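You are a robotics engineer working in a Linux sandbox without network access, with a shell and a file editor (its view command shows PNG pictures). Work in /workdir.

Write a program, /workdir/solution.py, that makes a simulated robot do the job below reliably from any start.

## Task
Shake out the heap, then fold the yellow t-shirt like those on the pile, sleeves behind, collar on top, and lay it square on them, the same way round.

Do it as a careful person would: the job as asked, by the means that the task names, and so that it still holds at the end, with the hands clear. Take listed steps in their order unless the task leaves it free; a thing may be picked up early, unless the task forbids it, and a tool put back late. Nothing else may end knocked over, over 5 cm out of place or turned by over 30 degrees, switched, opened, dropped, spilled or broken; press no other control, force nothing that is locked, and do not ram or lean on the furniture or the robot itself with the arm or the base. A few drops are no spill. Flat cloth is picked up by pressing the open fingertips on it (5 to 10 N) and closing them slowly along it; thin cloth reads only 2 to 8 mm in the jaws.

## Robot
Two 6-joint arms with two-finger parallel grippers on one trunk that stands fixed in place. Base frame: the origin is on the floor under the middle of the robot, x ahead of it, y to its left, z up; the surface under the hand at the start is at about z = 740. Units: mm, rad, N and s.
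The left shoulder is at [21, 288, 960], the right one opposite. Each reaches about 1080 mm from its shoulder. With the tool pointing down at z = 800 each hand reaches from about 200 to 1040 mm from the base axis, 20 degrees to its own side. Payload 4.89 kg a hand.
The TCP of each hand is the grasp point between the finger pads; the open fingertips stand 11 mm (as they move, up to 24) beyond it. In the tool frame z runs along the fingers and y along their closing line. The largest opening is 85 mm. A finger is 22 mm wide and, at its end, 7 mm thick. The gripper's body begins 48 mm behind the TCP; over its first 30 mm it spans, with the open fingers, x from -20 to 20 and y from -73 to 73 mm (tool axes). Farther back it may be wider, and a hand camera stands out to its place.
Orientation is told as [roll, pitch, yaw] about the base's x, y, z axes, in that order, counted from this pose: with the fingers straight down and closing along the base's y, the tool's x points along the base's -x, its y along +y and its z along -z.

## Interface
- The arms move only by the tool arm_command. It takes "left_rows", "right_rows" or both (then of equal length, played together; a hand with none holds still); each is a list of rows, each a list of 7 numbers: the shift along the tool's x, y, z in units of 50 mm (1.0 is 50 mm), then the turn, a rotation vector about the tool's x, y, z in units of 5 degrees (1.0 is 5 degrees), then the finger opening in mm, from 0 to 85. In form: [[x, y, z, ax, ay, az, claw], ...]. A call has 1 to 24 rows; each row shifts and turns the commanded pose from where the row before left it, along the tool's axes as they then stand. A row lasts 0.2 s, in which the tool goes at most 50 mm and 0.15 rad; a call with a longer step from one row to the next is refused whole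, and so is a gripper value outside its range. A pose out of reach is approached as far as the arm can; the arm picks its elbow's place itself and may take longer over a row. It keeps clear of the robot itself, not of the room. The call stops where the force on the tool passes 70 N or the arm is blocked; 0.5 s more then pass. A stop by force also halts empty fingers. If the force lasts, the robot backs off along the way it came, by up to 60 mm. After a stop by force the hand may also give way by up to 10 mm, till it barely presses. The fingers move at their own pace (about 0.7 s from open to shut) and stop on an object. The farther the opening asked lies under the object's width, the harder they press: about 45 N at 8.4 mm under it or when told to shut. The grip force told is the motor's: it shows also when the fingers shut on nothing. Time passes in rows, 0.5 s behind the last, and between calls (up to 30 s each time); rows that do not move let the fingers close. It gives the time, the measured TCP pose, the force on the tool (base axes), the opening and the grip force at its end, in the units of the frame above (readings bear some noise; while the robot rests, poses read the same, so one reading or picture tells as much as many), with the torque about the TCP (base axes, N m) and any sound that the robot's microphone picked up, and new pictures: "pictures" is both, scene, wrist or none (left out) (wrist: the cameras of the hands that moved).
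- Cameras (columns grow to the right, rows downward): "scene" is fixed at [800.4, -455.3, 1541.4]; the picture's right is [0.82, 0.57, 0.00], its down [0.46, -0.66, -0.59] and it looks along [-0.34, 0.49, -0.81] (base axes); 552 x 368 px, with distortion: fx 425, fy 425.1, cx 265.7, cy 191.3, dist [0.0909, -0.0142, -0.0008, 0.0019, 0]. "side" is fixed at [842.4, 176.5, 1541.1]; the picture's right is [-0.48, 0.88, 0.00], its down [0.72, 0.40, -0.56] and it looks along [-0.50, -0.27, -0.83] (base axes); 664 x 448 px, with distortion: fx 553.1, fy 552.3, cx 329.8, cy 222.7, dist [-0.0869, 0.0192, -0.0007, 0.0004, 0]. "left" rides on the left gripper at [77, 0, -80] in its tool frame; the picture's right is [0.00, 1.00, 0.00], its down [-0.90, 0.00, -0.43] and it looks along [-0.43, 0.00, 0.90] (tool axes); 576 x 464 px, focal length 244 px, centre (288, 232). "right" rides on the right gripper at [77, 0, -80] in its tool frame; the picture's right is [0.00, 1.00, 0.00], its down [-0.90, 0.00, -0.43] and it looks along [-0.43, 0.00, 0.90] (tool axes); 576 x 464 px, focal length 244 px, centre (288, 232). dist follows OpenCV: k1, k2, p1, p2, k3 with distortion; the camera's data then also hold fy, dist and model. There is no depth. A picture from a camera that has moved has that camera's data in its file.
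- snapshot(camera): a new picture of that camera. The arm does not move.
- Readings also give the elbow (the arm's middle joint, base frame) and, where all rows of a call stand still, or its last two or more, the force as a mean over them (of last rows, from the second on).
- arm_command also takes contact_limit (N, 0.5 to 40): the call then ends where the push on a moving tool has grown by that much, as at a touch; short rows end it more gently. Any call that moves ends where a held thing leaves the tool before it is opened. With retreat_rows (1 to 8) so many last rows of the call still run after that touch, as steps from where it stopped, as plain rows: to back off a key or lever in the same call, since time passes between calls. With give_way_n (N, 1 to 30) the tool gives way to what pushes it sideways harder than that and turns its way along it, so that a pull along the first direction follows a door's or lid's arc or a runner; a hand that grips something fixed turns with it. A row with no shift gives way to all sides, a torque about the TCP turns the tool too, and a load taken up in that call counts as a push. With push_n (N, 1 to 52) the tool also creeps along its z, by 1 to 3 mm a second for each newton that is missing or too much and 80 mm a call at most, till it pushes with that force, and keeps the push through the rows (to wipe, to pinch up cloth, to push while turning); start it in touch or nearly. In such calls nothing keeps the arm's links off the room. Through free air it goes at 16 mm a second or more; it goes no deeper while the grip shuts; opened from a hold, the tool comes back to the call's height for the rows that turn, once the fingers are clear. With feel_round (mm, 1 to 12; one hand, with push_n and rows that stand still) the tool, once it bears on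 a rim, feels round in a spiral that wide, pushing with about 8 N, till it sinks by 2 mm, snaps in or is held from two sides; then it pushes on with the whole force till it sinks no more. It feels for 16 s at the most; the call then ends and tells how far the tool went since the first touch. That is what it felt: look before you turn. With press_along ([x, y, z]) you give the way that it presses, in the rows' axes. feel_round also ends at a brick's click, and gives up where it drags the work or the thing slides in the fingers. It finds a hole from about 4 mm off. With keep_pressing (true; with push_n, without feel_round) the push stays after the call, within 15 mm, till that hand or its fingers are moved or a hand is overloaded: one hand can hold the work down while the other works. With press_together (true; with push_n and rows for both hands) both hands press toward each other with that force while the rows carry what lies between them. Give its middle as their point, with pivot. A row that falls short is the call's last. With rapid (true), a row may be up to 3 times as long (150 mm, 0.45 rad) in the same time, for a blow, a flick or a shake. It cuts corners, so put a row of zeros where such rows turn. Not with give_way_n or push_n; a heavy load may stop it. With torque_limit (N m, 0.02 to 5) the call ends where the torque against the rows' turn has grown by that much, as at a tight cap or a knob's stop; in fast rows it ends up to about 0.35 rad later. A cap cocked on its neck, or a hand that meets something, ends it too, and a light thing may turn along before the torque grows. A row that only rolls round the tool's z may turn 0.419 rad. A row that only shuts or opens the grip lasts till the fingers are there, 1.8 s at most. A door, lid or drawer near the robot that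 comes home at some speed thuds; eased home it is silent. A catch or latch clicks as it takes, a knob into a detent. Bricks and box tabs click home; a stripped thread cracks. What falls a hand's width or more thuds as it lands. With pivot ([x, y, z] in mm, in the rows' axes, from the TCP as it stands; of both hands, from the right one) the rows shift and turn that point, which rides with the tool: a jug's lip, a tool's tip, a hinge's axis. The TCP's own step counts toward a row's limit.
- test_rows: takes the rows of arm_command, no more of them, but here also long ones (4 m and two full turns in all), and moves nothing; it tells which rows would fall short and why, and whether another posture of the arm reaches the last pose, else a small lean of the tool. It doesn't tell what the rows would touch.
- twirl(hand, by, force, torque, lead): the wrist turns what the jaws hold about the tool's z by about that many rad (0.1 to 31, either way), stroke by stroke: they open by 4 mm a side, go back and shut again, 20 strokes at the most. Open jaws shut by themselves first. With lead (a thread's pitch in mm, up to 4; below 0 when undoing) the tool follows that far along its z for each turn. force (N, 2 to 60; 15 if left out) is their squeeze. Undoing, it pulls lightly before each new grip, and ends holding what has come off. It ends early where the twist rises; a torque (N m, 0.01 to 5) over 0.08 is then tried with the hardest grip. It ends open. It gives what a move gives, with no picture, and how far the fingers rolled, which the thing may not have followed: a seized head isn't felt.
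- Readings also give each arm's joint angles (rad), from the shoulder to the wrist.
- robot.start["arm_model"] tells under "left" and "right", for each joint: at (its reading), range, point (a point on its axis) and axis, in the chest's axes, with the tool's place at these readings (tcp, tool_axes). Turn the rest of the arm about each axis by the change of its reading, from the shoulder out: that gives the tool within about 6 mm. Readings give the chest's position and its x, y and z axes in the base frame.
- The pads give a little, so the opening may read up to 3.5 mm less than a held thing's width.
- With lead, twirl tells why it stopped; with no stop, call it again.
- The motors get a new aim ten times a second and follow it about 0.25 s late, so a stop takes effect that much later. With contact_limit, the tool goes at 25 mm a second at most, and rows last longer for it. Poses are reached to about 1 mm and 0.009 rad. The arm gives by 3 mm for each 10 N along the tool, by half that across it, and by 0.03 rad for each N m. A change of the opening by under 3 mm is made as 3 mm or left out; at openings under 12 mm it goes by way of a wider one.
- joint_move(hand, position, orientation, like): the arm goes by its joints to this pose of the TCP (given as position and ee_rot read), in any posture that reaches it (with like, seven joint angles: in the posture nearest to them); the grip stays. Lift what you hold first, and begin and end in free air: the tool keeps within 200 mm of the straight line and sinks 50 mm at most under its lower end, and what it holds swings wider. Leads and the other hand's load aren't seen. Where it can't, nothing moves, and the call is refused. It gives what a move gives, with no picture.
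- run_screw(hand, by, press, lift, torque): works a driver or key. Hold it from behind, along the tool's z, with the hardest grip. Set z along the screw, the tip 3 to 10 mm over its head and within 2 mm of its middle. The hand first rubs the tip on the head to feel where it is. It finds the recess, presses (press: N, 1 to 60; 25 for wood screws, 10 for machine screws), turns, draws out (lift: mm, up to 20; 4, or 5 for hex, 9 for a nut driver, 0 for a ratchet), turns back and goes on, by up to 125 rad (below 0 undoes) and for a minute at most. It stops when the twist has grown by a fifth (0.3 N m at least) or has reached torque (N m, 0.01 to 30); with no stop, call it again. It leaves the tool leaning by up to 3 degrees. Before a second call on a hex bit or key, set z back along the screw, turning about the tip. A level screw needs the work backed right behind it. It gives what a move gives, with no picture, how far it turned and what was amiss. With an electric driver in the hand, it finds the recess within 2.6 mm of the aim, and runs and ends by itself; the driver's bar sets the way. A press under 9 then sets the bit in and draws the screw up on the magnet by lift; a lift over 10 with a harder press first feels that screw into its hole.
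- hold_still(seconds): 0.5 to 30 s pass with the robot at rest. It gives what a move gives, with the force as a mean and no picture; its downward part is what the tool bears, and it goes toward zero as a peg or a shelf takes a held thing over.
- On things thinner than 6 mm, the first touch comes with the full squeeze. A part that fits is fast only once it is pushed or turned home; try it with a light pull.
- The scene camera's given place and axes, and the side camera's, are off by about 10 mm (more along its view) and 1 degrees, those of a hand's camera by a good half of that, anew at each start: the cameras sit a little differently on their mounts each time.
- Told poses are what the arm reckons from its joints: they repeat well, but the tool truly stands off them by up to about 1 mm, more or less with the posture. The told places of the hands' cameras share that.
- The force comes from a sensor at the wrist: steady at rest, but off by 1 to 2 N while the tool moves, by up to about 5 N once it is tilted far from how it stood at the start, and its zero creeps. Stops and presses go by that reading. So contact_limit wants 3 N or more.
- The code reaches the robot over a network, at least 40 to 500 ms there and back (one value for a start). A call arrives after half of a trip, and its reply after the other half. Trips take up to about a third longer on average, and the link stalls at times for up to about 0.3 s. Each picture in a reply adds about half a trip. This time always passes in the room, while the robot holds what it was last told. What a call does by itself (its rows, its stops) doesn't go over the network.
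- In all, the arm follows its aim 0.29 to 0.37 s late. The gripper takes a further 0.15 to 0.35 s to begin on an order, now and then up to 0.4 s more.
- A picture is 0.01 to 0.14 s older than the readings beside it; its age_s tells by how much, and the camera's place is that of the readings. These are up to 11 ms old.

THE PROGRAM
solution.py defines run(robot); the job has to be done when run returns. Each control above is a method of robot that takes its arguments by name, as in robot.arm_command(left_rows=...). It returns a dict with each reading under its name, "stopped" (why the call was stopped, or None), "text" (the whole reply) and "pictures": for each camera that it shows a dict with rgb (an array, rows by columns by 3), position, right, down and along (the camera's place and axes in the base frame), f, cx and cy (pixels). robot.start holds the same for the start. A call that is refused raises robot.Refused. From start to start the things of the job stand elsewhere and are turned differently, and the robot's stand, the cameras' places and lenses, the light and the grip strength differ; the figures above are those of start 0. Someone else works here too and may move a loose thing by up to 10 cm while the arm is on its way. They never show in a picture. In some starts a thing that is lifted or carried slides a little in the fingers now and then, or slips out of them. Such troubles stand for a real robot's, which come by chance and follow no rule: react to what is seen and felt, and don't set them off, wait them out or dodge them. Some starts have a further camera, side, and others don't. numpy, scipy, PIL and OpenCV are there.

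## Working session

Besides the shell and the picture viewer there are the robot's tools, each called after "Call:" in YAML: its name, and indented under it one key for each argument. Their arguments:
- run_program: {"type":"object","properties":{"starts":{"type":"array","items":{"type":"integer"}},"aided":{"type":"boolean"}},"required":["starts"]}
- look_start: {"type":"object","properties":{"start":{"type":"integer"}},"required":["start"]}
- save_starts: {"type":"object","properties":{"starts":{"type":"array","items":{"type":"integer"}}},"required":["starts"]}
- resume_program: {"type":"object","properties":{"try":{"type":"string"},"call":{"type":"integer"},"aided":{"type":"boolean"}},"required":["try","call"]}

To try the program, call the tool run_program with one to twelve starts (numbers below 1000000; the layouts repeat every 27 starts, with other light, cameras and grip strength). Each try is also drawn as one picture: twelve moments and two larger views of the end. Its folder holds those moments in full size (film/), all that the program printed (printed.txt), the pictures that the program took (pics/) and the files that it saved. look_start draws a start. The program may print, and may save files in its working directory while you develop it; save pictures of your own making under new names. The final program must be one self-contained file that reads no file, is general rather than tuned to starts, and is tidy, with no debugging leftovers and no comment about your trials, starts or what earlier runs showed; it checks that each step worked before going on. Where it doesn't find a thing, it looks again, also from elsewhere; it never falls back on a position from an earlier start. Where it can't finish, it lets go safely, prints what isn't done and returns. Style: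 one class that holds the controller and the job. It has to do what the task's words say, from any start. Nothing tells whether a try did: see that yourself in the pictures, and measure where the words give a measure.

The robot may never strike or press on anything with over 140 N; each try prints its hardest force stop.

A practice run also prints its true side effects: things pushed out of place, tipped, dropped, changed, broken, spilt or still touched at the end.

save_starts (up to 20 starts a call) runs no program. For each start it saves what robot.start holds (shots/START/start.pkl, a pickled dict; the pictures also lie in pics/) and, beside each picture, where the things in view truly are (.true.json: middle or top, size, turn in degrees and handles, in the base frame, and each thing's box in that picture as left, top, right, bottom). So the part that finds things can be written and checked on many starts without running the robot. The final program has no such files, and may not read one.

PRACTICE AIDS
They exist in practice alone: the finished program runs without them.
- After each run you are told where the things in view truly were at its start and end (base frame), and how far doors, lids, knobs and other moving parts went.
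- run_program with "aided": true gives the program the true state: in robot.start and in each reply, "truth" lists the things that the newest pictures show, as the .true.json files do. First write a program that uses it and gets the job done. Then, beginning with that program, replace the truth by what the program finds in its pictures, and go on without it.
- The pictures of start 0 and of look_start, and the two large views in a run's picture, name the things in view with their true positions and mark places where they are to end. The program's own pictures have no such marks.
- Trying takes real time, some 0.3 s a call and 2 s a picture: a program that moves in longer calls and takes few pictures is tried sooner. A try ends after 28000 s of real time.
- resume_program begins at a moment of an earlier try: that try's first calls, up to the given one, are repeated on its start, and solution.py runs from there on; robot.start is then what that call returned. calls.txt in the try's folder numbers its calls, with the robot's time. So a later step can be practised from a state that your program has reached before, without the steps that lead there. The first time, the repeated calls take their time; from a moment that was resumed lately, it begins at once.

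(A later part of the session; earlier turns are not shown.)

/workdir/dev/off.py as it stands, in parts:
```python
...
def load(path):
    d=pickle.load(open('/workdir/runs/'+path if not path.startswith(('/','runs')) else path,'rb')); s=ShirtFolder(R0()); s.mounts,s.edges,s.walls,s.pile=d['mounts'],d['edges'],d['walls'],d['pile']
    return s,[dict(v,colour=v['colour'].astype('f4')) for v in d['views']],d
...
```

```bash
cd /workdir; cat dev/mock.py dev/off.py dev/last.sh dev/mont.py dev/v10.py; ls runs; ls runs/010_start350 | head -50; cat runs/010_start350/log.txt | cut -c1-220 | sed -n 1,260p
```

```text
import sys,glob,pickle,time,warnings,traceback; sys.path[:0]=['/workdir/dev','/workdir/src']
warnings.simplefilter('ignore')
from main import *
np.set_printoptions(precision=1,suppress=True,linewidth=200)
class Robot:
    class Refused(Exception): pass
    def __init__(s,n):
        s.start=pickle.load(open(f'/workdir/shots/{n}/start.pkl','rb')); s.t=0; s.n=0
        s.p={h:np.array(s.start[h+'_position']) for h in HANDS}; s.R={h:Rotation.from_euler('xyz',s.start[h+'_ee_rot']).as_matrix()@POINTING_DOWN for h in HANDS}; s.g={h:85 for h in HANDS}
    def reply(s,stopped=None):
        r=dict(stopped=stopped,text='',time_s=s.t,pictures=s.start['pictures'])
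        for h in HANDS:
            r[h+'_position']=s.p[h].tolist(); r[h+'_ee_rot']=Rotation.from_matrix(s.R[h]@POINTING_DOWN).as_euler('xyz').tolist(); r[h+'_finger_gap']=max(s.g[h],3); r[h+'_wrist_force']=[0,0,0]
        return r
    def arm_command(s,**k):
        s.n+=1; m=3 if k.get('rapid') else 1; hs=[h for h in HANDS if h+'_rows' in k]; n=len(k[hs[0]+'_rows']); assert 1<=n<=24 and all(len(k[h+'_rows'])==n for h in hs)
        for i in range(n):
            for h in hs:
                r=np.array(k[h+'_rows'][i]); v=np.radians(r[3:6]*5)
                if length(r[:3])>m or length(v)>0.15*m or not 0<=r[6]<=85: raise s.Refused(f'row {r}')
                s.p[h]=s.p[h]+s.R[h]@r[:3]*50; s.R[h]=s.R[h]@Rotation.from_rotvec(v).as_matrix(); s.g[h]=r[6]
            s.t+=.2
            if 'contact_limit' in k and length(s.p['left']-s.p['right'])>400: return s.reply('changed by as much as was asked')
        s.t+=.7; return s.reply()
    def snapshot(s,camera): return s.reply()
    def hold_still(s,seconds): s.t+=seconds; return s.reply()
def sym(P): P=np.array(P,float); return np.r_[P,P[::-1]*(1,-1)]
FLAT=sym([(0,154),(250,158),(245,185),(315,228),(385,145),(425,52),(436,48)])
class M(ShirtFolder):
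    def setup(s,L,up): s.L=L; s.up=up; t=L['tips']; s.f=np.r_[t.mean(0),heading(t[0]-t[1])]; s.poly=np.array([(120,0),(60,60),(-60,60),(-120,0),(-60,-60),(60,-60)],float); s.pr=False; s.log=[]; s.low=99; s.folds=0
    def survey(s,views): s.edges=s.L['edges']; s.walls=s.L['walls']; s.shirt_place=s.L['heap']; P=s.L['pile']; return to_world(P['frame'],(110,0))
    def measure_pile(s,v,p): return dict(s.L['pile'],top=778,size=np.array([222.,185.]))
    def picture(s,h): return None
    def command(s,paths,**k):
        s.low=min(s.low,s.margin(paths)); return super().command(paths,**k)
    def measure_shirt(s,v,place):
        grid=grid_around(place,440,CELL); m=np.zeros(grid.shape[:2],'u1'); cv2.fillPoly(m,[((to_world(s.f,s.poly)-grid[0,0])/CELL).round().astype('i4')],1); m=m>0
        d=ndimage.distance_transform_edt(m)-ndimage.distance_transform_edt(~m)
        return dict(cells=grid[m],printed=(length(to_frame(s.f,grid[m])-(235,0))<150)&s.pr,origin=grid[0,0],depth=ndimage.gaussian_filter(d,1)*CELL)
    def plan_lay(s,*a):
        t=time.process_time(); r=super().plan_lay(*a); s.log.append(f"plan{len(a[0])}{'H' if a[2] else 'c'} {time.process_time()-t:.0f}s "+(f"{r['cost']:.1f} ({r['frame'][0]:.0f},{r['frame'][1]:.0f},{np.degrees(r['frame'][2]):.0f})" if r else 'NONE')); return r
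    def shake_and_lay(s,lay,stretch):
        r=super().shake_and_lay(lay,stretch)
        if len(lay['plan'])==1: s.f=lay['frame']; s.poly=np.array([(0,0),(100,60),(250,50),(330,0),(250,-50),(100,-60)],float)
        elif stretch: s.f=np.r_[to_world(lay['frame'],(270,0)),lay['frame'][2]+np.pi]; s.poly=sym([(0,154),(220,158),(250,200),(285,215)]); s.pr=s.up
        else: s.f=lay['frame']; s.poly=FLAT; s.pr=False
        return r
    def fold(s,frame,tracks):
        r=super().fold(frame,tracks); s.folds+=1
        if s.folds==1: s.poly=np.c_[s.poly[:,0],np.minimum(s.poly[:,1],92)]
        if s.folds==2: s.poly=np.c_[s.poly[:,0],np.maximum(s.poly[:,1],-92)]
        if s.folds==3: s.poly=np.c_[np.maximum(s.poly[:,0],214),s.poly[:,1]]
        return r
if __name__=='__main__':
    LS=pickle.load(open('/workdir/dev/layouts.pkl','rb'))
    for n in [int(a) for a in sys.argv[1:]] or LS:
        for up in (True,False):
            r=Robot(n); s=M(r); s.setup(LS[n],up); t=time.time()
            try: s.run()
            except Exception: traceback.print_exc()
            print(n,up,f'sim {r.t:.0f}s calls {r.n} real {time.time()-t:.0f} low {s.low:.0f} folds {s.folds}',s.log,flush=True)
import sys, pickle, warnings, glob, importlib.util
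import numpy as np, cv2
warnings.simplefilter('ignore'); np.set_printoptions(precision=1, suppress=True, linewidth=200)
sys.path.insert(0,'/workdir/src'); sys.path.insert(0,'/workdir/dev')
import main as M
from main import *
class R0:
    Refused=ValueError
    start={h+k:v for h in HANDS for k,v in (('_ee_rot',[0,0,0]),('_position',[430,560*SIDE[h],1084]),('_finger_gap',85))}
def load(path):
    d=pickle.load(open('/workdir/runs/'+path if not path.startswith(('/','runs')) else path,'rb')); s=ShirtFolder(R0()); s.mounts,s.edges,s.walls,s.pile=d['mounts'],d['edges'],d['walls'],d['pile']
    return s,[dict(v,colour=v['colour'].astype('f4')) for v in d['views']],d
def bgr(c): return np.nan_to_num(c).clip(0,255).astype('u1')[::-1,:,::-1].copy()
#!/bin/bash
# montage of the last n runs, one row each
cd /workdir; rm -f tmp/v.jpg; python3 - "$@" <<'P'
import sys,glob,cv2,numpy as np; sys.path.insert(0,'dev'); from mont import mont
n=int(sys.argv[1]); cols=int(sys.argv[2]); w=int(sys.argv[3]); rows=[]
for d in sorted(glob.glob('runs/0*'))[-n:]:
    f=sorted(glob.glob(d+'/s[0-9]*.jpg'))+sorted(glob.glob(d+'/v[0-9]*.jpg')); print(d,[l[:330] for l in open(d+'/log.txt') if l.startswith(('TRUTH','END','Runtime','variant'))])
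    if f: mont(f,'tmp/r.jpg',cols,w); rows.append(cv2.imread('tmp/r.jpg'))
W=max(r.shape[1] for r in rows); cv2.imwrite('tmp/v.jpg',np.vstack([np.pad(r,((0,4),(0,W-r.shape[1]),(0,0))) for r in rows]))
P
import sys, cv2, numpy as np, os
def mont(files, out, cols=3, w=560):
    ims=[]
    for f in files:
        im=cv2.imread(f) if isinstance(f,str) else f
        top=isinstance(f,str) and f.endswith('.jpg')
        h=w if im.shape[0]==im.shape[1] else int(w*im.shape[0]/im.shape[1]); 
        if ims: h=ims[0].shape[0]
        s=min(w/im.shape[1],h/im.shape[0])
        im=cv2.resize(im,None,fx=s,fy=s,interpolation=cv2.INTER_AREA if s<1 else cv2.INTER_CUBIC)
        c=np.zeros((h,w,3),'u1'); c[:im.shape[0],:im.shape[1]]=im[:h,:w]
        if isinstance(f,str): cv2.putText(c,os.path.basename(f)[:-4],(4,h-6),0,0.45,(0,0,255),1)
        ims.append(c)
    cols=min(cols,len(ims))
    while len(ims)%cols: ims.append(ims[0]*0)
    cv2.imwrite(out,np.vstack([np.hstack(ims[i:i+cols]) for i in range(0,len(ims),cols)]),[cv2.IMWRITE_JPEG_QUALITY,90])
if __name__=='__main__':
    mont(sys.argv[3:],os.environ.get('O','/workdir/tmp/v.jpg'),int(sys.argv[1]),int(sys.argv[2]))
STARTS = [324, 330, 332, 346, 348, 350, 337, 325, 327, 328, 335, 336]
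def variant(cls):
    global HEM_INSET, SWEEP, PACKET_JAW, PACKET_INSET, LAND_LEAN
    i = STARTS.index(startno())
    HEM_INSET = [0, -5][i % 2]; SWEEP = [(45, 6, 0), (40, 8, 0.4), (45, 4, 0)][i % 3]
    PACKET_JAW, PACKET_INSET = [(50, 12), (60, 22), (70, 38), (44, 24)][i % 4]
    one_side = {8: 'A', 9: 'B', 10: 'C', 11: 'D'}.get(i); one_hem = i in (1, 3, 6, 7)
    class V(cls):
        def nominal_folds(s):
            return ShirtFolder.nominal_folds(s)
        def hem_fold(s, grips, L):
            if one_hem and getattr(s, 'now', 0): grips = [(np.mean([g[0] for g in grips]), 0)]
            return ShirtFolder.hem_fold(s, grips, L)
        def fold_hem(s, *a):
            s.now = 1; return super().fold_hem(*a)
        def fold_sides(s, shape, frame):
            s.count = 0; return super().fold_sides(shape, frame)
        def fold(s, frame, tracks):
            s.count += 1
            if one_side and s.count == 2:
                hem, cuff = [t[1, :2] for t in tracks]; side = np.sign(hem[1])
                pts = dict(A=[(215, hem[1] + 3 * side)], B=[(262, side * 180)], C=[(110, hem[1]), cuff], D=[hem, cuff])[one_side]
                for j, p in enumerate(pts):
                    t = s.side_fold(side, p, p)[int(abs(p[1]) > 170)]
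                    if one_side == 'D' and j == 0: t[2:, 0] += 15
                    r = super().fold(frame, [t])
                    if j + 1 < len(pts): s.find_shirt()
                return r
            return super().fold(frame, tracks)
    return V
002_start1
004_start0
005_start0
005_start1
005_start12
006_start0
006_start108
006_start135
006_start162
006_start189
006_start27
006_start54
006_start81
007_start0
007_start108
007_start135
007_start162
007_start189
007_start216
007_start243
007_start27
007_start270
007_start297
007_start54
007_start81
008_start31
008_start4
008_start58
008_start85
009_start0
009_start13
009_start16
009_start19
009_start2
009_start21
009_start22
009_start24
009_start26
009_start6
009_start8
009_start9
010_start324
010_start325
010_start327
010_start328
010_start330
010_start332
010_start335
010_start336
010_start337
010_start346
010_start348
010_start350
011_start350
012_start350
013_start350
014_start350
015_start350
016_start350
017_start350
018_start350
019_start350
020_start350
021_start350
022_start350
023_start350
024_start350
025_start350
calls.txt
film
film.png
log.txt
pics
printed.txt
solution.py
v01.jpg
v01.pkl
v02.jpg
v02.pkl
v03.jpg
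v03.pkl
v04.jpg
v04.pkl
v05.jpg
v05.pkl
v06.jpg
v06.pkl
v07.jpg
v07.pkl
v08.jpg
v08.pkl
v09.jpg
v09.pkl
v10.jpg
v10.pkl
v11.jpg
v11.pkl
#1 t=2 real=1 n=3 l [520, 209, 1180] g=85.3 F=0 r [519, -231, 1180] g=85.3 F=0 rapid 
#5 t=5 real=2 n=6 l [556, 204, 1179] g=85.3 F=1 r [555, -236, 1179] g=85.3 F=1 rapid 
#9 t=10 real=3 n=12 l [556, 214, 1180] g=85.3 F=1 r [556, -227, 1180] g=85.3 F=1 rapid 
#13 t=13 real=2 n=6 l [599, 209, 1022] g=85.3 F=1 r [598, -231, 1023] g=85.3 F=1 rapid 
#17 t=18 real=4 n=6 l [430, 559, 1084] g=85.3 F=0 r [601, -652, 1134] g=85.3 F=1 rapid 
#20 t=23 real=4 n=12 l [430, 560, 1084] g=85.3 F=1 r [638, -538, 1134] g=85.3 F=1 rapid 
   T [[887, -36, 742], [817, -18, 741], [805, 98, 741], [830, -103, 741], [740, 45, 748]] box [[745, 79], [836, -129], [880, -101], [810, 113]] 857.0 0.2
pile (array([ 583.4, -581. ]), np.float64(13.8), array([223.1, 185. ]), np.float64(776.0)) edges [1187.5  137.5 -382.5 2195. ]
#23 t=27 real=3 n=10 l [430, 560, 1084] g=85.3 F=1 r [713, -7, 1135] g=85.3 F=0 rapid 
#26 t=32 real=4 n=12 l [430, 560, 1084] g=85.3 F=1 r [769, -114, 1134] g=85.3 F=1 rapid 
   T [[887, -36, 742], [817, -18, 741], [805, 98, 741], [830, -103, 741], [740, 45, 748]] box [[745, 79], [836, -129], [880, -101], [810, 113]] 857.0 0.2
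> find_hem (after call 28)
< find_hem None
> plan_lay (after call 28)
< ([False, True], False) (array([ 820., -130.,  195.]), np.float64(0.1))
> shake_and_lay (after call 28)
> pinch (after call 28)
#29 t=37 real=4 n=12 l [805, 93, 905] g=35.9 F=1 r [832, -110, 904] g=35.9 F=1 rapid 
#30 t=39 real=13 n=5 l [805, 93, 770] g=35.9 F=1 r [831, -109, 769] g=35.9 F=2 
#31 t=45 real=116 n=4 l [806, 93, 766] g=4.4 F=8 r [831, -109, 770] g=4.4 F=7 push_n 
< pinch True
#32 t=49 real=49 n=14 l [591, -24, 1172] g=4.4 F=1 r [633, -226, 1173] g=3.9 F=0 
#33 t=54 real=57 n=23 l [571, 82, 1172] g=4.7 F=2 r [654, -332, 1173] g=3.9 F=3 contact_limit stopped in row 20 (right hand): the force on the tool changed by as much as was asked; the commanded pose now 
#34 t=57 real=26 n=8 l [351, -42, 1173] g=4.4 F=1 r [458, -441, 1175] g=3.9 F=2 
#35 t=60 real=44 n=12 l [352, -42, 1173] g=4.4 F=2 r [458, -441, 1175] g=3.9 F=2 rapid 
> set_down (after call 36)
#37 t=66 real=49 n=15 l [762, 69, 774] g=4.4 F=2 r [864, -335, 775] g=3.9 F=2 
#38 t=68 real=18 n=1 l [762, 69, 774] g=22.4 F=1 r [864, -335, 775] g=22.1 F=0 
#39 t=69 real=15 n=4 l [796, 79, 770] g=22.4 F=1 r [903, -324, 770] g=22.1 F=1 
#40 t=71 real=12 n=4 l [796, 79, 905] g=22.4 F=0 r [903, -324, 905] g=22.1 F=0 
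< set_down True
#41 t=74 real=5 n=12 l [428, 559, 1085] g=84.8 F=1 r [613, -124, 1134] g=85.3 F=1 rapid 
#44 t=78 real=4 n=12 l [431, 560, 1083] g=84.8 F=0 r [659, -234, 1134] g=85.3 F=0 rapid 
   T [[649, -372, 744], [540, -98, 745], [745, 58, 752], [881, -358, 754], [714, -168, 746]] box [[540, -98], [649, -381], [928, -325], [760, 67]] 771.0 0.65
#47 t=81 real=2 n=3 l [430, 560, 1084] g=84.8 F=0 r [760, -211, 1134] g=85.3 F=1 rapid 
#50 t=86 real=3 n=12 l [430, 560, 1084] g=84.8 F=1 r [718, -100, 1134] g=85.3 F=1 rapid 
   T [[649, -372, 744], [540, -98, 745], [745, 58, 752], [881, -358, 754], [714, -168, 746]] box [[540, -98], [649, -381], [928, -325], [760, 67]] 771.0 0.65
> find_hem (after call 52)
   fit 4 [653.9 -44.6 -57.4] 11.9 26.9
   fit 4 [653.9 -44.6 -57.4] 11.9 26.9
   fit 4 [ 591.9 -243.7   21.3] 3.0 9.3
< find_hem [ 591.9 -243.7    0.4]
> body_lies_flat (after call 52)
   fit 4 [ 591.7 -244.2   20.9] 4.1 29.7
< body_lies_flat False
> plan_lay (after call 52)
< ([np.False_], True) (array([ 460., -160.,    0.]), np.float64(4.2))
> shake_and_lay (after call 52)
> pinch (after call 52)
#53 t=94 real=6 n=12 l [542, -113, 904] g=36.4 F=1 r [641, -374, 905] g=36.4 F=1 rapid 
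#54 t=97 real=10 n=5 l [541, -114, 769] g=36.4 F=1 r [640, -374, 770] g=36.4 F=1 
#55 t=100 real=21 n=4 l [542, -114, 766] g=2.1 F=8 r [641, -375, 768] g=1.6 F=7 push_n 
< pinch True
#56 t=104 real=40 n=21 l [926, -12, 1214] g=1.6 F=3 r [929, -298, 1217] g=1.6 F=1 
#57 t=108 real=30 n=12 l [926, -12, 1214] g=1.6 F=4 r [929, -299, 1216] g=1.6 F=1 rapid 
> set_down (after call 58)
#59 t=114 real=39 n=17 l [465, -20, 772] g=1.6 F=1 r [470, -299, 774] g=1.6 F=1 
#60 t=116 real=13 n=1 l [464, -20, 772] g=21.6 F=2 r [470, -299, 773] g=21.6 F=0 
#61 t=118 real=12 n=4 l [429, -20, 767] g=21.6 F=1 r [429, -299, 767] g=21.6 F=1 
#62 t=119 real=2 n=4 l [429, -20, 902] g=21.6 F=0 r [430, -298, 903] g=21.6 F=0 
< set_down True
#63 t=122 real=4 n=12 l [431, 560, 1083] g=85.3 F=1 r [676, -214, 1132] g=85.3 F=0 rapid 
#66 t=127 real=3 n=12 l [430, 561, 1084] g=85.3 F=2 r [625, -105, 1134] g=85.3 F=0 rapid 
   T [[473, -307, 742], [470, -3, 746], [781, 13, 751], [785, -304, 741], [896, -146, 742]] box [[470, -3], [470, -306], [844, -325], [839, 32]] 766.0 0.92
> find_hem (after call 68)
   fit 4 [604.6  11.8 -78.7] 18.9 90.6
   fit 4 [ 471.4 -155.3    1.1] 2.3 7.9
   fit 4 [ 616.  -321.2   81.6] 17.3 92.2
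< find_hem [ 471.4 -155.3    0. ]
> body_lies_flat (after call 68)
   fit 4 [ 471.5 -155.6    0.7] 2.0 7.0
< body_lies_flat True
   fit 4 [ 471.5 -155.6    0.7] 2.0 7.0
> sleeves_lie_flat (after call 68)
< sleeves_lie_flat False
> spread_sleeves (after call 68)
> pinch (after call 68)
#69 t=132 real=4 n=12 l [817, 34, 902] g=36.4 F=1 r [811, -334, 904] g=36.4 F=1 rapid 
#70 t=133 real=7 n=5 l [817, 35, 768] g=36.4 F=1 r [812, -333, 769] g=36.4 F=1 
#71 t=136 real=28 n=4 l [817, 34, 767] g=3.1 F=8 r [812, -332, 768] g=2.3 F=6 push_n 
< pinch True
#72 t=137 real=11 n=1 l [818, 36, 787] g=3.1 F=2 r [811, -332, 787] g=2.3 F=1 
#73 t=138 real=15 n=8 l [806, 45, 787] g=3.1 F=4 r [804, -345, 787] g=2.3 F=3 contact_limit stopped in row 5 (left hand): the force on the tool changed by as much as was asked; the commanded pose now li
> set_down (after call 73)
#74 t=140 real=15 n=3 l [806, 53, 774] g=3.1 F=4 r [804, -352, 773] g=2.3 F=4 
#75 t=141 real=16 n=1 l [807, 54, 774] g=22.1 F=1 r [804, -354, 773] g=22.4 F=1 
#76 t=143 real=14 n=4 l [807, 90, 769] g=22.1 F=1 r [804, -389, 769] g=22.4 F=0 
#77 t=144 real=7 n=4 l [805, 89, 904] g=22.1 F=1 r [804, -389, 904] g=22.4 F=1 
< set_down True
#78 t=148 real=3 n=12 l [429, 558, 1087] g=85.3 F=1 r [661, -92, 1133] g=85.3 F=1 rapid 
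#81 t=152 real=3 n=12 l [430, 561, 1084] g=85.3 F=1 r [709, -203, 1133] g=85.3 F=0 rapid 
   T [[471, -307, 744], [481, -2, 746], [771, 25, 752], [780, -329, 741], [880, -170, 742]] box [[470, -306], [822, -354], [827, 23], [481, -2]] 774.0 0.89
> find_hem (after call 83)
   fit 4 [609.5   8.8 -76.9] 19.5 81.7
   fit 4 [ 477.1 -154.4   -0.7] 3.2 9.5
   fit 4 [ 615.9 -325.7   80.2] 17.9 79.7
< find_hem [ 477.1 -154.4   -0. ]
> body_lies_flat (after call 83)
   fit 4 [ 477.1 -155.5   -1.1] 3.0 8.7
< body_lies_flat True
   fit 4 [ 477.1 -155.5   -1.1] 3.0 8.7
> fold_sides (after call 83)
> fold (after call 83)
> pinch (after call 83)
#84 t=157 real=3 n=12 l [497, 1, 905] g=35.9 F=1 r [775, 43, 904] g=35.9 F=1 rapid 
#85 t=159 real=6 n=5 l [497, 0, 769] g=35.9 F=1 r [774, 43, 769] g=35.9 F=1 
#86 t=161 real=18 n=4 l [497, -1, 767] g=2.9 F=8 r [775, 43, 768] g=3.1 F=7 push_n 
< pinch True
> set_down (after call 86)
#87 t=164 real=23 n=10 l [496, -116, 776] g=2.3 F=1 r [769, -170, 781] g=3.1 F=2 
#88 t=165 real=10 n=1 l [496, -116, 776] g=22.4 F=1 r [769, -170, 781] g=22.4 F=2 
#89 t=167 real=11 n=4 l [495, -152, 770] g=22.4 F=1 r [769, -206, 777] g=22.4 F=1 
#90 t=168 real=11 n=4 l [495, -152, 906] g=22.4 F=1 r [769, -206, 912] g=22.4 F=1 
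< set_down True
#91 t=172 real=4 n=12 l [432, 560, 1085] g=84.8 F=1 r [658, -103, 1133] g=85.3 F=0 rapid 
#94 t=176 real=3 n=12 l [430, 560, 1084] g=84.8 F=1 r [704, -213, 1133] g=85.3 F=1 rapid 
   T [[465, -295, 744], [480, -111, 752], [775, -168, 750], [776, -327, 741], [882, -160, 742]] box [[465, -295], [817, -347], [881, -68], [473, -58]] 772.0 0.72
   fit 3 [ 472.4 -143.    -2.9] 1.6 6.4
> fold (after call 96)
> pinch (after call 96)
#97 t=182 real=5 n=16 l [485, -296, 905] g=36.4 F=1 r [785, -349, 905] g=35.9 F=1 rapid 
#98 t=183 real=5 n=5 l [486, -297, 770] g=36.4 F=1 r [786, -349, 770] g=35.9 F=1 
#99 t=186 real=21 n=4 l [486, -297, 766] g=2.1 F=7 r [786, -348, 768] g=2.9 F=7 push_n 
< pinch True
> set_down (after call 99)
#100 t=188 real=26 n=9 l [488, -186, 776] g=2.1 F=1 r [793, -166, 781] g=2.9 F=1 
#101 t=190 real=12 n=1 l [488, -186, 776] g=22.1 F=1 r [793, -166, 781] g=21.6 F=1 
#102 t=191 real=15 n=4 l [490, -151, 771] g=22.1 F=1 r [795, -130, 777] g=21.6 F=1 
#103 t=193 real=14 n=4 l [490, -151, 907] g=22.1 F=1 r [795, -129, 912] g=21.6 F=1 
< set_down True
#104 t=196 real=8 n=12 l [432, 560, 1083] g=84.8 F=1 r [660, -152, 1132] g=85.3 F=1 rapid 
#107 t=201 real=3 n=12 l [429, 560, 1085] g=84.8 F=1 r [698, -266, 1133] g=85.3 F=0 rapid 
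   T [[475, -203, 753], [475, -126, 752], [773, -129, 748], [778, -152, 759], [881, -124, 742]] box [[462, -76], [479, -244], [886, -197], [868, -32]] 777.0 0.53
   fit 4 [ 468.7 -159.2    4.1] 3.3 11.2
> fold_hem (after call 109)
> fold (after call 109)
> pinch (after call 109)
#110 t=205 real=4 n=12 l [462, -93, 903] g=35.9 F=1 r [471, -225, 904] g=36.9 F=2 rapid 
#111 t=207 real=5 n=5 l [462, -93, 769] g=35.9 F=1 r [472, -224, 770] g=36.9 F=4 
#112 t=209 real=22 n=4 l [463, -93, 767] g=2.1 F=6 r [472, -224, 769] g=1.6 F=6 push_n 
< pinch True
> set_down (after call 112)
#113 t=214 real=38 n=18 l [848, -58, 788] g=2.1 F=1 r [859, -194, 791] g=1.6 F=1 
#114 t=215 real=12 n=1 l [847, -58, 788] g=22.1 F=1 r [859, -194, 791] g=21.6 F=1 
#115 t=217 real=10 n=4 l [884, -61, 783] g=22.1 F=2 r [900, -196, 784] g=21.6 F=1 
#116 t=218 real=5 n=4 l [884, -61, 918] g=22.1 F=2 r [896, -195, 920] g=21.6 F=1 
< set_down True
#117 t=222 real=4 n=12 l [430, 560, 1082] g=85.3 F=1 r [799, -197, 1133] g=84.8 F=1 rapid 
#120 t=226 real=3 n=12 l [431, 560, 1084] g=85.3 F=0 r [757, -84, 1134] g=84.8 F=1 rapid 
   T [[851, -175, 762], [850, -67, 756], [768, -134, 747], [773, -157, 758], [876, -128, 742]] box [[664, -47], [680, -240], [881, -202], [862, -37]] 801.0 0.28
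   fit 4 [ 740.3 -135.9    4.6] 7.7 40.4
> stack (after call 122)
#123 t=230 real=2 n=6 l [430, 561, 1084] g=85.3 F=2 r [600, -523, 1133] g=84.8 F=1 rapid 
#126 t=235 real=3 n=12 l [430, 560, 1084] g=85.3 F=1 r [566, -638, 1134] g=84.8 F=0 rapid 
   T [[851, -175, 762], [850, -67, 756], [768, -134, 747], [773, -157, 758], [876, -128, 742]] box [[664, -47], [680, -240], [881, -202], [862, -37]] 801.0 0.28
pile (array([ 583.5, -581.8]), np.float64(13.7), array([223.2, 185.1]), np.float64(776.0)) edges [1187.5  137.5 -382.5 2195. ]
> pinch (after call 128)
#129 t=240 real=5 n=12 l [430, 559, 1084] g=85.3 F=1 r [761, -136, 905] g=60.1 F=2 rapid 
#130 t=243 real=12 n=4 r [761, -136, 784] g=60.1 F=1 
#131 t=249 real=80 n=4 r [761, -135, 775] g=7.5 F=8 push_n 
< pinch True
> set_down (after call 131)
#132 t=255 real=68 n=24 r [738, -479, 1040] g=6.0 F=1 
#133 t=259 real=56 n=18 r [506, -602, 819] g=5.7 F=2 
#134 t=261 real=16 n=1 r [506, -602, 818] g=35.6 F=1 
#135 t=263 real=18 n=4 r [471, -611, 814] g=35.9 F=1 
#136 t=264 real=16 n=4 r [472, -611, 950] g=35.6 F=1 
< set_down True
#137 t=266 real=5 n=3 l [430, 560, 1084] g=85.3 F=1 r [603, -526, 1132] g=85.3 F=1 rapid 
#140 t=271 real=4 n=12 l [430, 560, 1084] g=85.3 F=1 r [566, -640, 1134] g=85.3 F=1 rapid 
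   T [[544, -556, 787], [641, -630, 783], [531, -595, 797], [526, -569, 799], [663, -526, 783]] box [[478, -625], [633, -656], [701, -541], [486, -514]] 863.0 0.22
#143 t=274 real=3 n=6 l [430, 560, 1084] g=85.3 F=1 r [429, -560, 1084] g=85.3 F=1 rapid 
END real 1453
```

```bash
cd /workdir
python3 dev/mont.py 4 380 runs/010_start350/v0{1,2,4,5,7,8,9}.jpg runs/025_start350/s05.jpg; ls shots; python3 - <<'E'
import pickle,json,glob
import numpy as np
for f in sorted(glob.glob('/workdir/shots/0/pics/*.true.json'))[:1]:
    print(open(f).read()[:3000])
L=pickle.load(open('/workdir/dev/layouts.pkl','rb'))
np.set_printoptions(precision=2,suppress=True)
for k,v in L.items(): print(k,{a:b for a,b in v.items()})
E
```

```text
0
1
10
11
12
13
14
15
16
17
18
19
2
20
21
22
23
24
25
26
27
28
29
3
4
5
6
7
8
9
{"time_s": 0.0, "things": [{"name": "yellow tie-dyed t-shirt", "centre": [654.0, -61.0, 774.0], "corners": [[583.0, 26.0, 776.0], [687.0, -177.0, 744.0], [729.0, -145.0, 747.0], [646.0, 64.0, 751.0]], "top_z": 857.0, "own_corners": [[732.0, -80.0, 742.0], [661.0, -67.0, 741.0], [642.0, 48.0, 741.0], [680.0, -151.0, 741.0]], "lies_open": 0.2, "neck": [580.0, -8.0, 748.0], "box": [137, 183, 254, 274]}, {"name": "folded blue t-shirt", "centre": [402.0, -516.0, 771.0], "size": [189.0, 229.0, 21.0], "yaw": -105.0, "tilt": 0, "foot_top_z": [761.0, 782.0]}, {"name": "folded pink t-shirt", "centre": [407.0, -520.0, 750.0], "size": [189.0, 229.0, 21.0], "yaw": -106.0, "tilt": 0, "foot_top_z": [738.0, 762.0]}]}
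0 {'edges': array([[   1. ,    0. , 1032.5],
       [   0. ,    1. ,   87.5],
       [  -1. ,    0. , -232.5],
       [  -0. ,   -1. , 2145. ]]), 'walls': array([[   1. ,    0. , 1032.5],
       [  -0. ,   -1. , 2145. ]]), 'pile': {'frame': array([ 289.24, -487.56,    6.04]), 'size': array([225.8 , 189.42]), 'top': np.float64(772.0)}, 'tips': array([[ 642.,   48.],
       [ 680., -151.]]), 'heap': array([665., -60.])}
13 {'edges': array([[   1. ,    0. ,  977.5],
       [   0. ,    1. ,  537.5],
       [  -1. ,    0. , -187.5],
       [  -0. ,   -1. ,  872.5]]), 'walls': array([[  1. ,   0. , 977.5],
       [ -0. ,  -1. , 872.5]]), 'pile': {'frame': array([ 230.28, -101.83,    0.08]), 'size': array([223.44, 188.13]), 'top': np.float64(772.0)}, 'tips': array([[492., 499.],
       [570., 312.]]), 'heap': array([530., 400.])}
16 {'edges': array([[   0.71,    0.71,  979.94],
       [  -0.71,    0.71, -313.41],
       [  -0.71,   -0.71, -179.94],
       [   0.71,   -0.71, 2635.91]]), 'walls': array([[   0.71,    0.71,  979.94],
       [   0.71,   -0.71, 2635.91]]), 'pile': {'frame': array([ 886.06, -548.35,    0.77]), 'size': array([222.4 , 218.49]), 'top': np.float64(750.0)}, 'tips': array([[655., 138.],
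       [853.,  97.]]), 'heap': array([750.,  95.])}
19 {'edges': array([[   0.71,    0.7 ,  932.94],
       [  -0.7 ,    0.71, -406.34],
       [  -0.71,   -0.7 , -142.94],
       [   0.7 ,   -0.71, 2653.84]]), 'walls': array([[   0.71,    0.7 ,  932.94],
       [   0.7 ,   -0.71, 2653.84]]), 'pile': {'frame': array([ 911.77, -610.82,    1.12]), 'size': array([215.4, 184.8]), 'top': np.float64(778.0)}, 'tips': array([[ 726.,  -24.],
       [ 899., -129.]]), 'heap': array([810., -85.])}
2 {'edges': array([[   1. ,    0. , 2610. ],
       [   0. ,    1. ,  927.5],
       [  -1. ,    0. , -362.5],
       [  -0. ,   -1. , -132.5]]), 'walls': array([[   1. ,    0. , 2610. ],
       [   0. ,    1. ,  927.5]]), 'pile': {'frame': array([988.8 , 214.02,   1.55]), 'size': array([217.92, 212.57]), 'top': np.float64(750.0)}, 'tips': array([[464., 434.],
       [636., 539.]]), 'heap': array([560., 485.])}
21 {'edges': array([[   0.01,    1.  ,  935.87],
       [  -1.  ,    0.01, -309.67],
       [  -0.01,   -1.  , -140.87],
       [   1.  ,   -0.01, 2557.17]]), 'walls': array([[   0.01,    1.  ,  935.87],
       [   1.  ,   -0.01, 2557.17]]), 'pile': {'frame': array([971.77, 194.53,   1.86]), 'size': array([223.79, 188.97]), 'top': np.float64(774.0)}, 'tips': array([[434., 364.],
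       [563., 520.]]), 'heap': array([510., 440.])}
22 {'edges': array([[   0.71,    0.71,  929.59],
       [  -0.71,    0.71, -263.56],
       [  -0.71,   -0.71, -134.59],
       [   0.71,   -0.71, 2551.06]]), 'walls': array([[   0.71,    0.71,  929.59],
       [   0.71,   -0.71, 2551.06]]), 'pile': {'frame': array([ 779.3 , -463.31,    0.41]), 'size': array([219.88, 185.27]), 'top': np.float64(780.0)}, 'tips': array([[563.,  75.],
       [730., -39.]]), 'heap': array([645.,   5.])}
24 {'edges': array([[   1. ,    0. , 1137.5],
       [   0. ,    1. ,   87.5],
       [  -1. ,    0. , -332.5],
       [  -0. ,   -1. , 2175. ]]), 'walls': array([[   1. ,    0. , 1137.5],
       [  -0. ,   -1. , 2175. ]]), 'pile': {'frame': array([ 423.06, -547.23,    6.22]), 'size': array([222.68, 187.72]), 'top': np.float64(774.0)}, 'tips': array([[ 672.,  -13.],
       [ 838., -129.]]), 'heap': array([755., -80.])}
26 {'edges': array([[   1. ,    0. , 1182.5],
       [   0. ,    1. ,  137.5],
       [  -1. ,    0. , -382.5],
       [  -0. ,   -1. , 2200. ]]), 'walls': array([[   1. ,    0. , 1182.5],
       [  -0. ,   -1. , 2200. ]]), 'pile': {'frame': array([ 479.18, -609.39,    0.26]), 'size': array([215.66, 180.74]), 'top': np.float64(786.0)}, 'tips': array([[ 805.,   98.],
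       [ 830., -103.]]), 'heap': array([830., -10.])}
6 {'edges': array([[   0.71,    0.71,  930.45],
       [  -0.71,    0.71, -315.48],
       [  -0.71,   -0.71, -130.45],
       [   0.71,   -0.71, 2642.98]]), 'walls': array([[   0.71,    0.71,  930.45],
       [   0.71,   -0.71, 2642.98]]), 'pile': {'frame': array([ 858.19, -579.6 ,    0.72]), 'size': array([223.93, 220.99]), 'top': np.float64(750.0)}, 'tips': array([[660.,  64.],
       [860.,  33.]]), 'heap': array([765.,  25.])}
8 {'edges': array([[   0.71,    0.71,  927.52],
       [  -0.71,    0.71, -212.49],
       [  -0.71,   -0.71, -137.52],
       [   0.71,   -0.71, 2444.99]]), 'walls': array([[   0.71,    0.71,  927.52],
       [   0.71,   -0.71, 2444.99]]), 'pile': {'frame': array([ 787.96, -468.87,    1.36]), 'size': array([227.04, 191.55]), 'top': np.float64(768.0)}, 'tips': array([[583.,  98.],
       [783., 132.]]), 'heap': array([685., 110.])}
9 {'edges': array([[   1. ,    0. , 2575. ],
       [   0. ,    1. ,  932.5],
       [  -1. ,    0. , -262.5],
       [  -0. ,   -1. , -132.5]]), 'walls': array([[   1. ,    0. , 2575. ],
       [   0. ,    1. ,  932.5]]), 'pile': {'frame': array([978.62, 196.3 ,   1.7 ]), 'size': array([220.56, 211.42]), 'top': np.float64(750.0)}, 'tips': array([[378., 458.],
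       [570., 523.]]), 'heap': array([485., 490.])}
```

View /workdir/tmp/v.jpg

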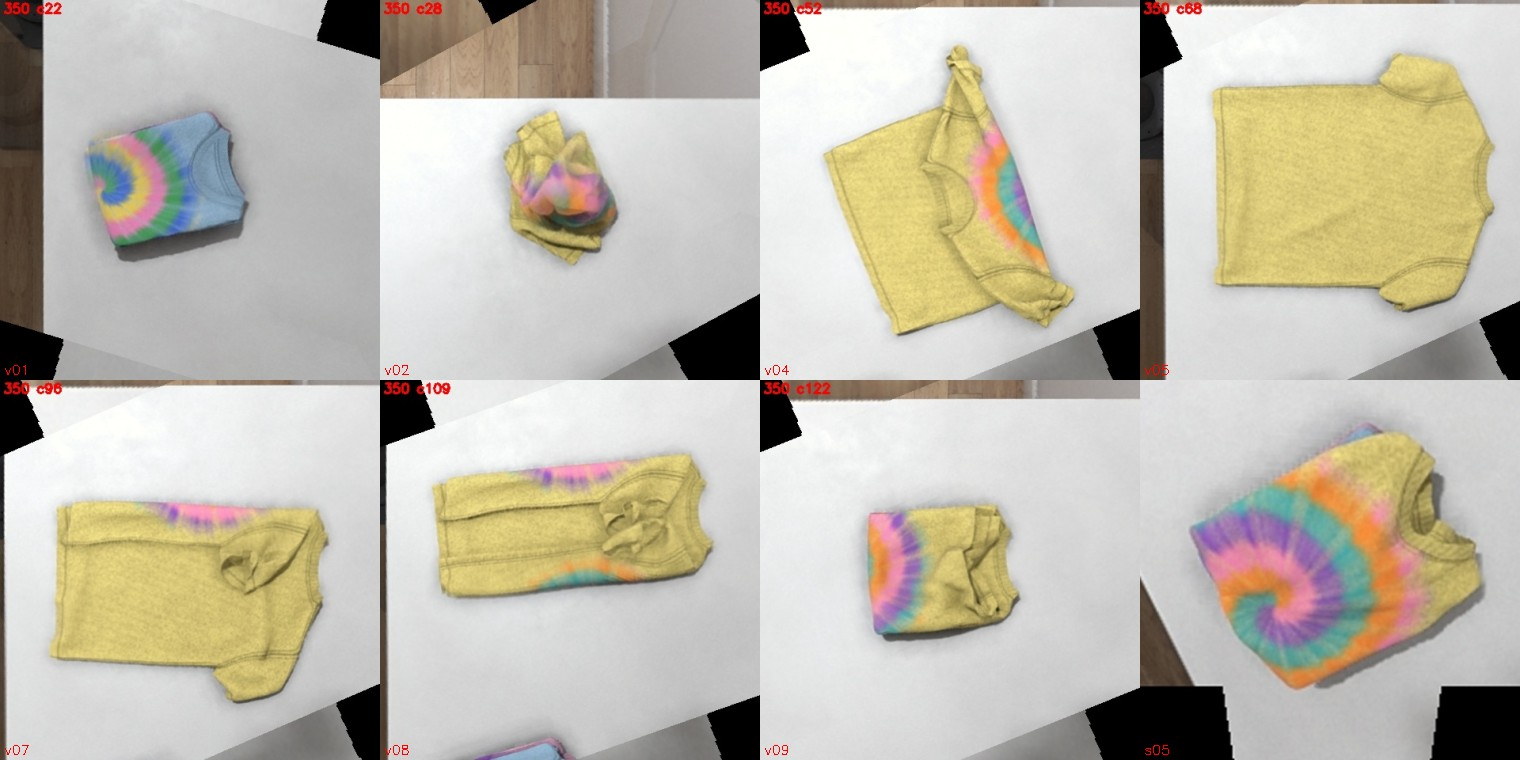

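```bash
cd /workdir; ls runs/008_start4; head -c 2500 runs/008_start4/printed.txt; echo; tail -60 runs/008_start4/solution.py; cat dev/kin.py; grep -h -B1 -A1 "other arm" runs/010*/log.txt | cut -c1-420 | head -40
```

```text
calls.txt
data.pkl
film
film.png
log.txt
pics
printed.txt
solution.py

    return 24-57*(1-np.sqrt(1-(max(g/2-5,0)/57)**2))*0.93
def tee(r):
    return [t for t in r['truth'] if 'yellow' in t['name']][0]
def wrap(a, lo=-90, per=180): return (a-lo) % per+lo
def az(v): return np.degrees(np.arctan2(v[1], v[0]))
def V(*a): return np.array(a, float)
def P3(p, z): return np.array([p[0], p[1], z], float)

def startno():
    import os,re
    return int(re.search(r'start(\d+)', os.getcwd()).group(1))
def unit(v): return v/np.linalg.norm(v)
def pinch(b, G, Rs, g=40, hover=860, steps=(0,), push=7, pictures=None):
    b.go(**{h: [(P3(G[h], hover), Rs[h], g), (P3(G[h], 740+tip(g)+6),)] for h in G})
    b.play({h: [(b.p(h), b.R(h), x) for x in (g, g, g, *steps)] for h in G}, push_n=push, pictures=pictures)
def stretch(b, more=200, limit=3):
    d = unit(b.p('left')-b.p('right'))
    return b.go(step=5, **{h: [(b.p(h)+sg*d*min(more/2,115),)] for h, sg in zip(H, (1, -1))}, contact_limit=limit)
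def both(b, offs, **k):
    return b.play({h: [(b.p(h)+V(*o), b.R(h), b.g[h]) for o in offs] for h in H}, **k)
UP = V(0,0,1)
def chain(h, p, R):
    sg = 1 if h == 'left' else -1
    base = V(60, 420*sg, 960); W = p-242*R[:, 2]; d = (W-base)[:2]; D = np.linalg.norm(d)
    a = np.arctan2(d[1], d[0])+sg*np.arcsin(min(134/D, 1))
    e = V(np.cos(a), np.sin(a), 0); ax = V(-e[1], e[0], 0)
    n = unit(np.cross(R[:, 2], ax)); w1 = W-100*n
    reach = np.hypot((w1-base)@e, w1[2]-960)
    q7 = np.arctan2(R[:, 1]@n, -R[:, 0]@n)
    return reach, q7
def lean(h, p, R, lim=795):
    base = V(60, 420 if h == 'left' else -420)
    a = np.radians(az(p[:2]-base))
    for t in range(0, 70, 2):
        Q = Rot.from_rotvec(np.radians(t)*V(np.sin(a), -np.cos(a), 0)).as_matrix()@R
        if chain(h, p, Q)[0] < lim: return Q
    return Q
def tilt(R, t, d):
    a = np.radians(az(d))
    return Rot.from_rotvec(np.radians(t)*V(np.sin(a), -np.cos(a), 0)).as_matrix()@R
def at(xy, z, R, g=0):
    """TCP that puts the fingertips at xy, height z above the table"""
    return P3(xy, 740+z)-R[:, 2]*tip(g)
def perp(v): return V(-v[1], v[0])
def run(robot):
    b = B(robot); k = startno()//27; rng = np.random.default_rng(k); out = []
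    b.go(left=[([560,330,1000], rot(0))], right=[([560,-330,1000], rot(0))])
    def rnd(t): return tilt(rot(rng.uniform(-110,110)), rng.uniform(0,t), rng.normal(size=2))
    t0 = time.time()
    while time.time()-t0 < 150:
        if k < 2:
            h = H[k]; sg = 1-2*k
            P = {h: (V(rng.uniform(200,480), sg*rng.uniform(-100,700), rng.choice([770,770,850,1000,1200])), rnd(40), 30)}
        else:
            c = V(rng.uniform(400,700), rng.uniform(-250,300), rng.choice([780,780,1000])); a = np.radians(rng.uniform(-100,100)+90); d = rng.uniform(90,330)/2*V(np.cos(a), np.sin(a), 0)
            P = {'left': (c+d, rnd(20), 30), 'right': (c-d, rnd(20), 30)}
        try: r = robot.test_rows(**{h+'_rows': b.rows(h, [P[h]]) for h in P})
        except robot.Refused as e: r = {'text': 'refused '+str(e)}
        out.append((P, r))
    pickle.dump(out, open('data.pkl', 'wb'))
import numpy as np
UP=np.array([0,0,1.])
TOOL=np.array([[0,0,-290,46],[0,0,-242,48],[0,0,-190,46],[0,0,-140,44],[0,0,-100,44],[0,35,-60,30],[0,-35,-60,30],[0,0,-25,32],[0,0,8,24],[77,0,-85,28],[-48,0,-100,26]],float)
def skeleton(h,p,R):
    sg=1 if h=='left' else -1
    base=np.array([60,420*sg,960.]); z=R[...,2]; W=p-242*z; d=W-base
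    a=np.arctan2(d[:,1],d[:,0])+sg*np.arcsin(np.minimum(134/np.hypot(d[:,0],d[:,1]),1))
    e=np.stack([np.cos(a),np.sin(a),0*a],1); ax=np.cross(UP,e)
    n=np.cross(z,ax); n/=np.linalg.norm(n,axis=1)[:,None]
    w1=W-100*n; r=((w1-base)*e).sum(1); hz=w1[:,2]-960; D=np.hypot(r,hz)
    el=np.arctan2(hz,r)+np.arccos(np.clip((425**2+D*D-392**2)/(2*425*D),-1,1))
    E=base+425*(np.cos(el)[:,None]*e+np.sin(el)[:,None]*UP); o=sg*ax
    F=w1+127*o; E2=E+7*o
    q7=np.arctan2((R[...,1]*n).sum(1),-(R[...,0]*n).sum(1))
    S=[p+R@t[:3] for t in TOOL]+[w1,w1-45*n,w1+63*o,F,F+35*o]+[F+(E2-F)*t for t in (.2,.4,.6,.8,1)]
    rad=np.r_[TOOL[:,3],48,46,46,50,48,45,45,45,50,60]
    U=[base+138*o+(E-base)*t for t in (0,.2,.4,.6,.8,1)]+[base+0*o,base-100*UP+0*o,base+70*o]
    return dict(D=D,r=r,hz=hz,q7=q7,S=np.stack(S,1),rad=rad,U=np.stack(U,1),urad=np.array([62,55,55,55,55,60,62,70,62]))
def gap(A,ra,B,rb):
    return (np.linalg.norm(A[:,:,None]-B[:,None],axis=-1)-ra[:,None]-rb).min((1,2))
#33 t=56 real=81 n=23 l [436, -102, 1172] g=4.0 F=3 r [724, -409, 1173] g=4.4 F=3 contact_limit stopped in row 20 (right hand): the force on the tool changed by as much as was asked; the commanded pose now 
#34 t=58 real=25 n=10 l [384, -210, 1173] g=3.6 F=2 r [717, -452, 1174] g=4.0 F=2  left hand out of reach, approached as far as the arm can: row 4 (row 4: the arm would meet the other arm; short by 11.0 mm and 0.017 rad)
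> let_go (after call 34)
--
> pinch (after call 166)
#167 t=399 real=9 n=16 l [600, -242, 911] g=36.0 F=2 r [967, -133, 912] g=36.0 F=1 rapid  left hand out of reach, approached as far as the arm can: row 15 (row 15: the arm would meet the other arm; short by 14.0 mm and 0.017 rad)
> let_go (after call 167)
--
> pinch (after call 85)
#86 t=188 real=5 n=14 l [554, -219, 914] g=36.4 F=1 r [945, -209, 913] g=36.4 F=1 rapid  left hand out of reach, approached as far as the arm can: row 14 (row 14: the arm would meet the other arm; short by 44.0 mm and 0.035 rad) right hand out of reach, approached as far as the arm can: row 14 (row 14: the arm would meet the other arm; short by 12.0 mm and 0.07 rad)
> let_go (after call 86)
--
#33 t=53 real=83 n=23 l [356, -120, 1173] g=3.7 F=2 r [666, -400, 1175] g=3.1 F=2 contact_limit stopped in row 20 (right hand): the force on the tool changed by as much as was asked; the commanded pose now 
#34 t=55 real=20 n=9 l [306, -234, 1174] g=3.7 F=2 r [655, -449, 1174] g=2.8 F=2  left hand out of reach, approached as far as the arm can: row 4 (row 4: the arm would meet the other arm; short by 29.0 mm and 0.035 rad) right hand out of reach, approached as far as the arm can: row 4 (row 4: the arm would meet the other arm; short by 7.0 mm and 0.035 rad)
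> let_go (after call 34)
--
#33 t=53 real=72 n=23 l [458, -175, 1173] g=4.0 F=2 r [826, -348, 1173] g=3.2 F=3 contact_limit stopped in row 19 (right hand): the force on the tool changed by as much as was asked; the commanded pose now 
#34 t=55 real=19 n=8 l [421, -241, 1173] g=4.0 F=2 r [789, -409, 1173] g=3.2 F=2  left hand out of reach, approached as far as the arm can: row 3 (row 3: the arm would meet the other arm; short by 20.0 mm and 0.035 rad)
> let_go (after call 34)
```

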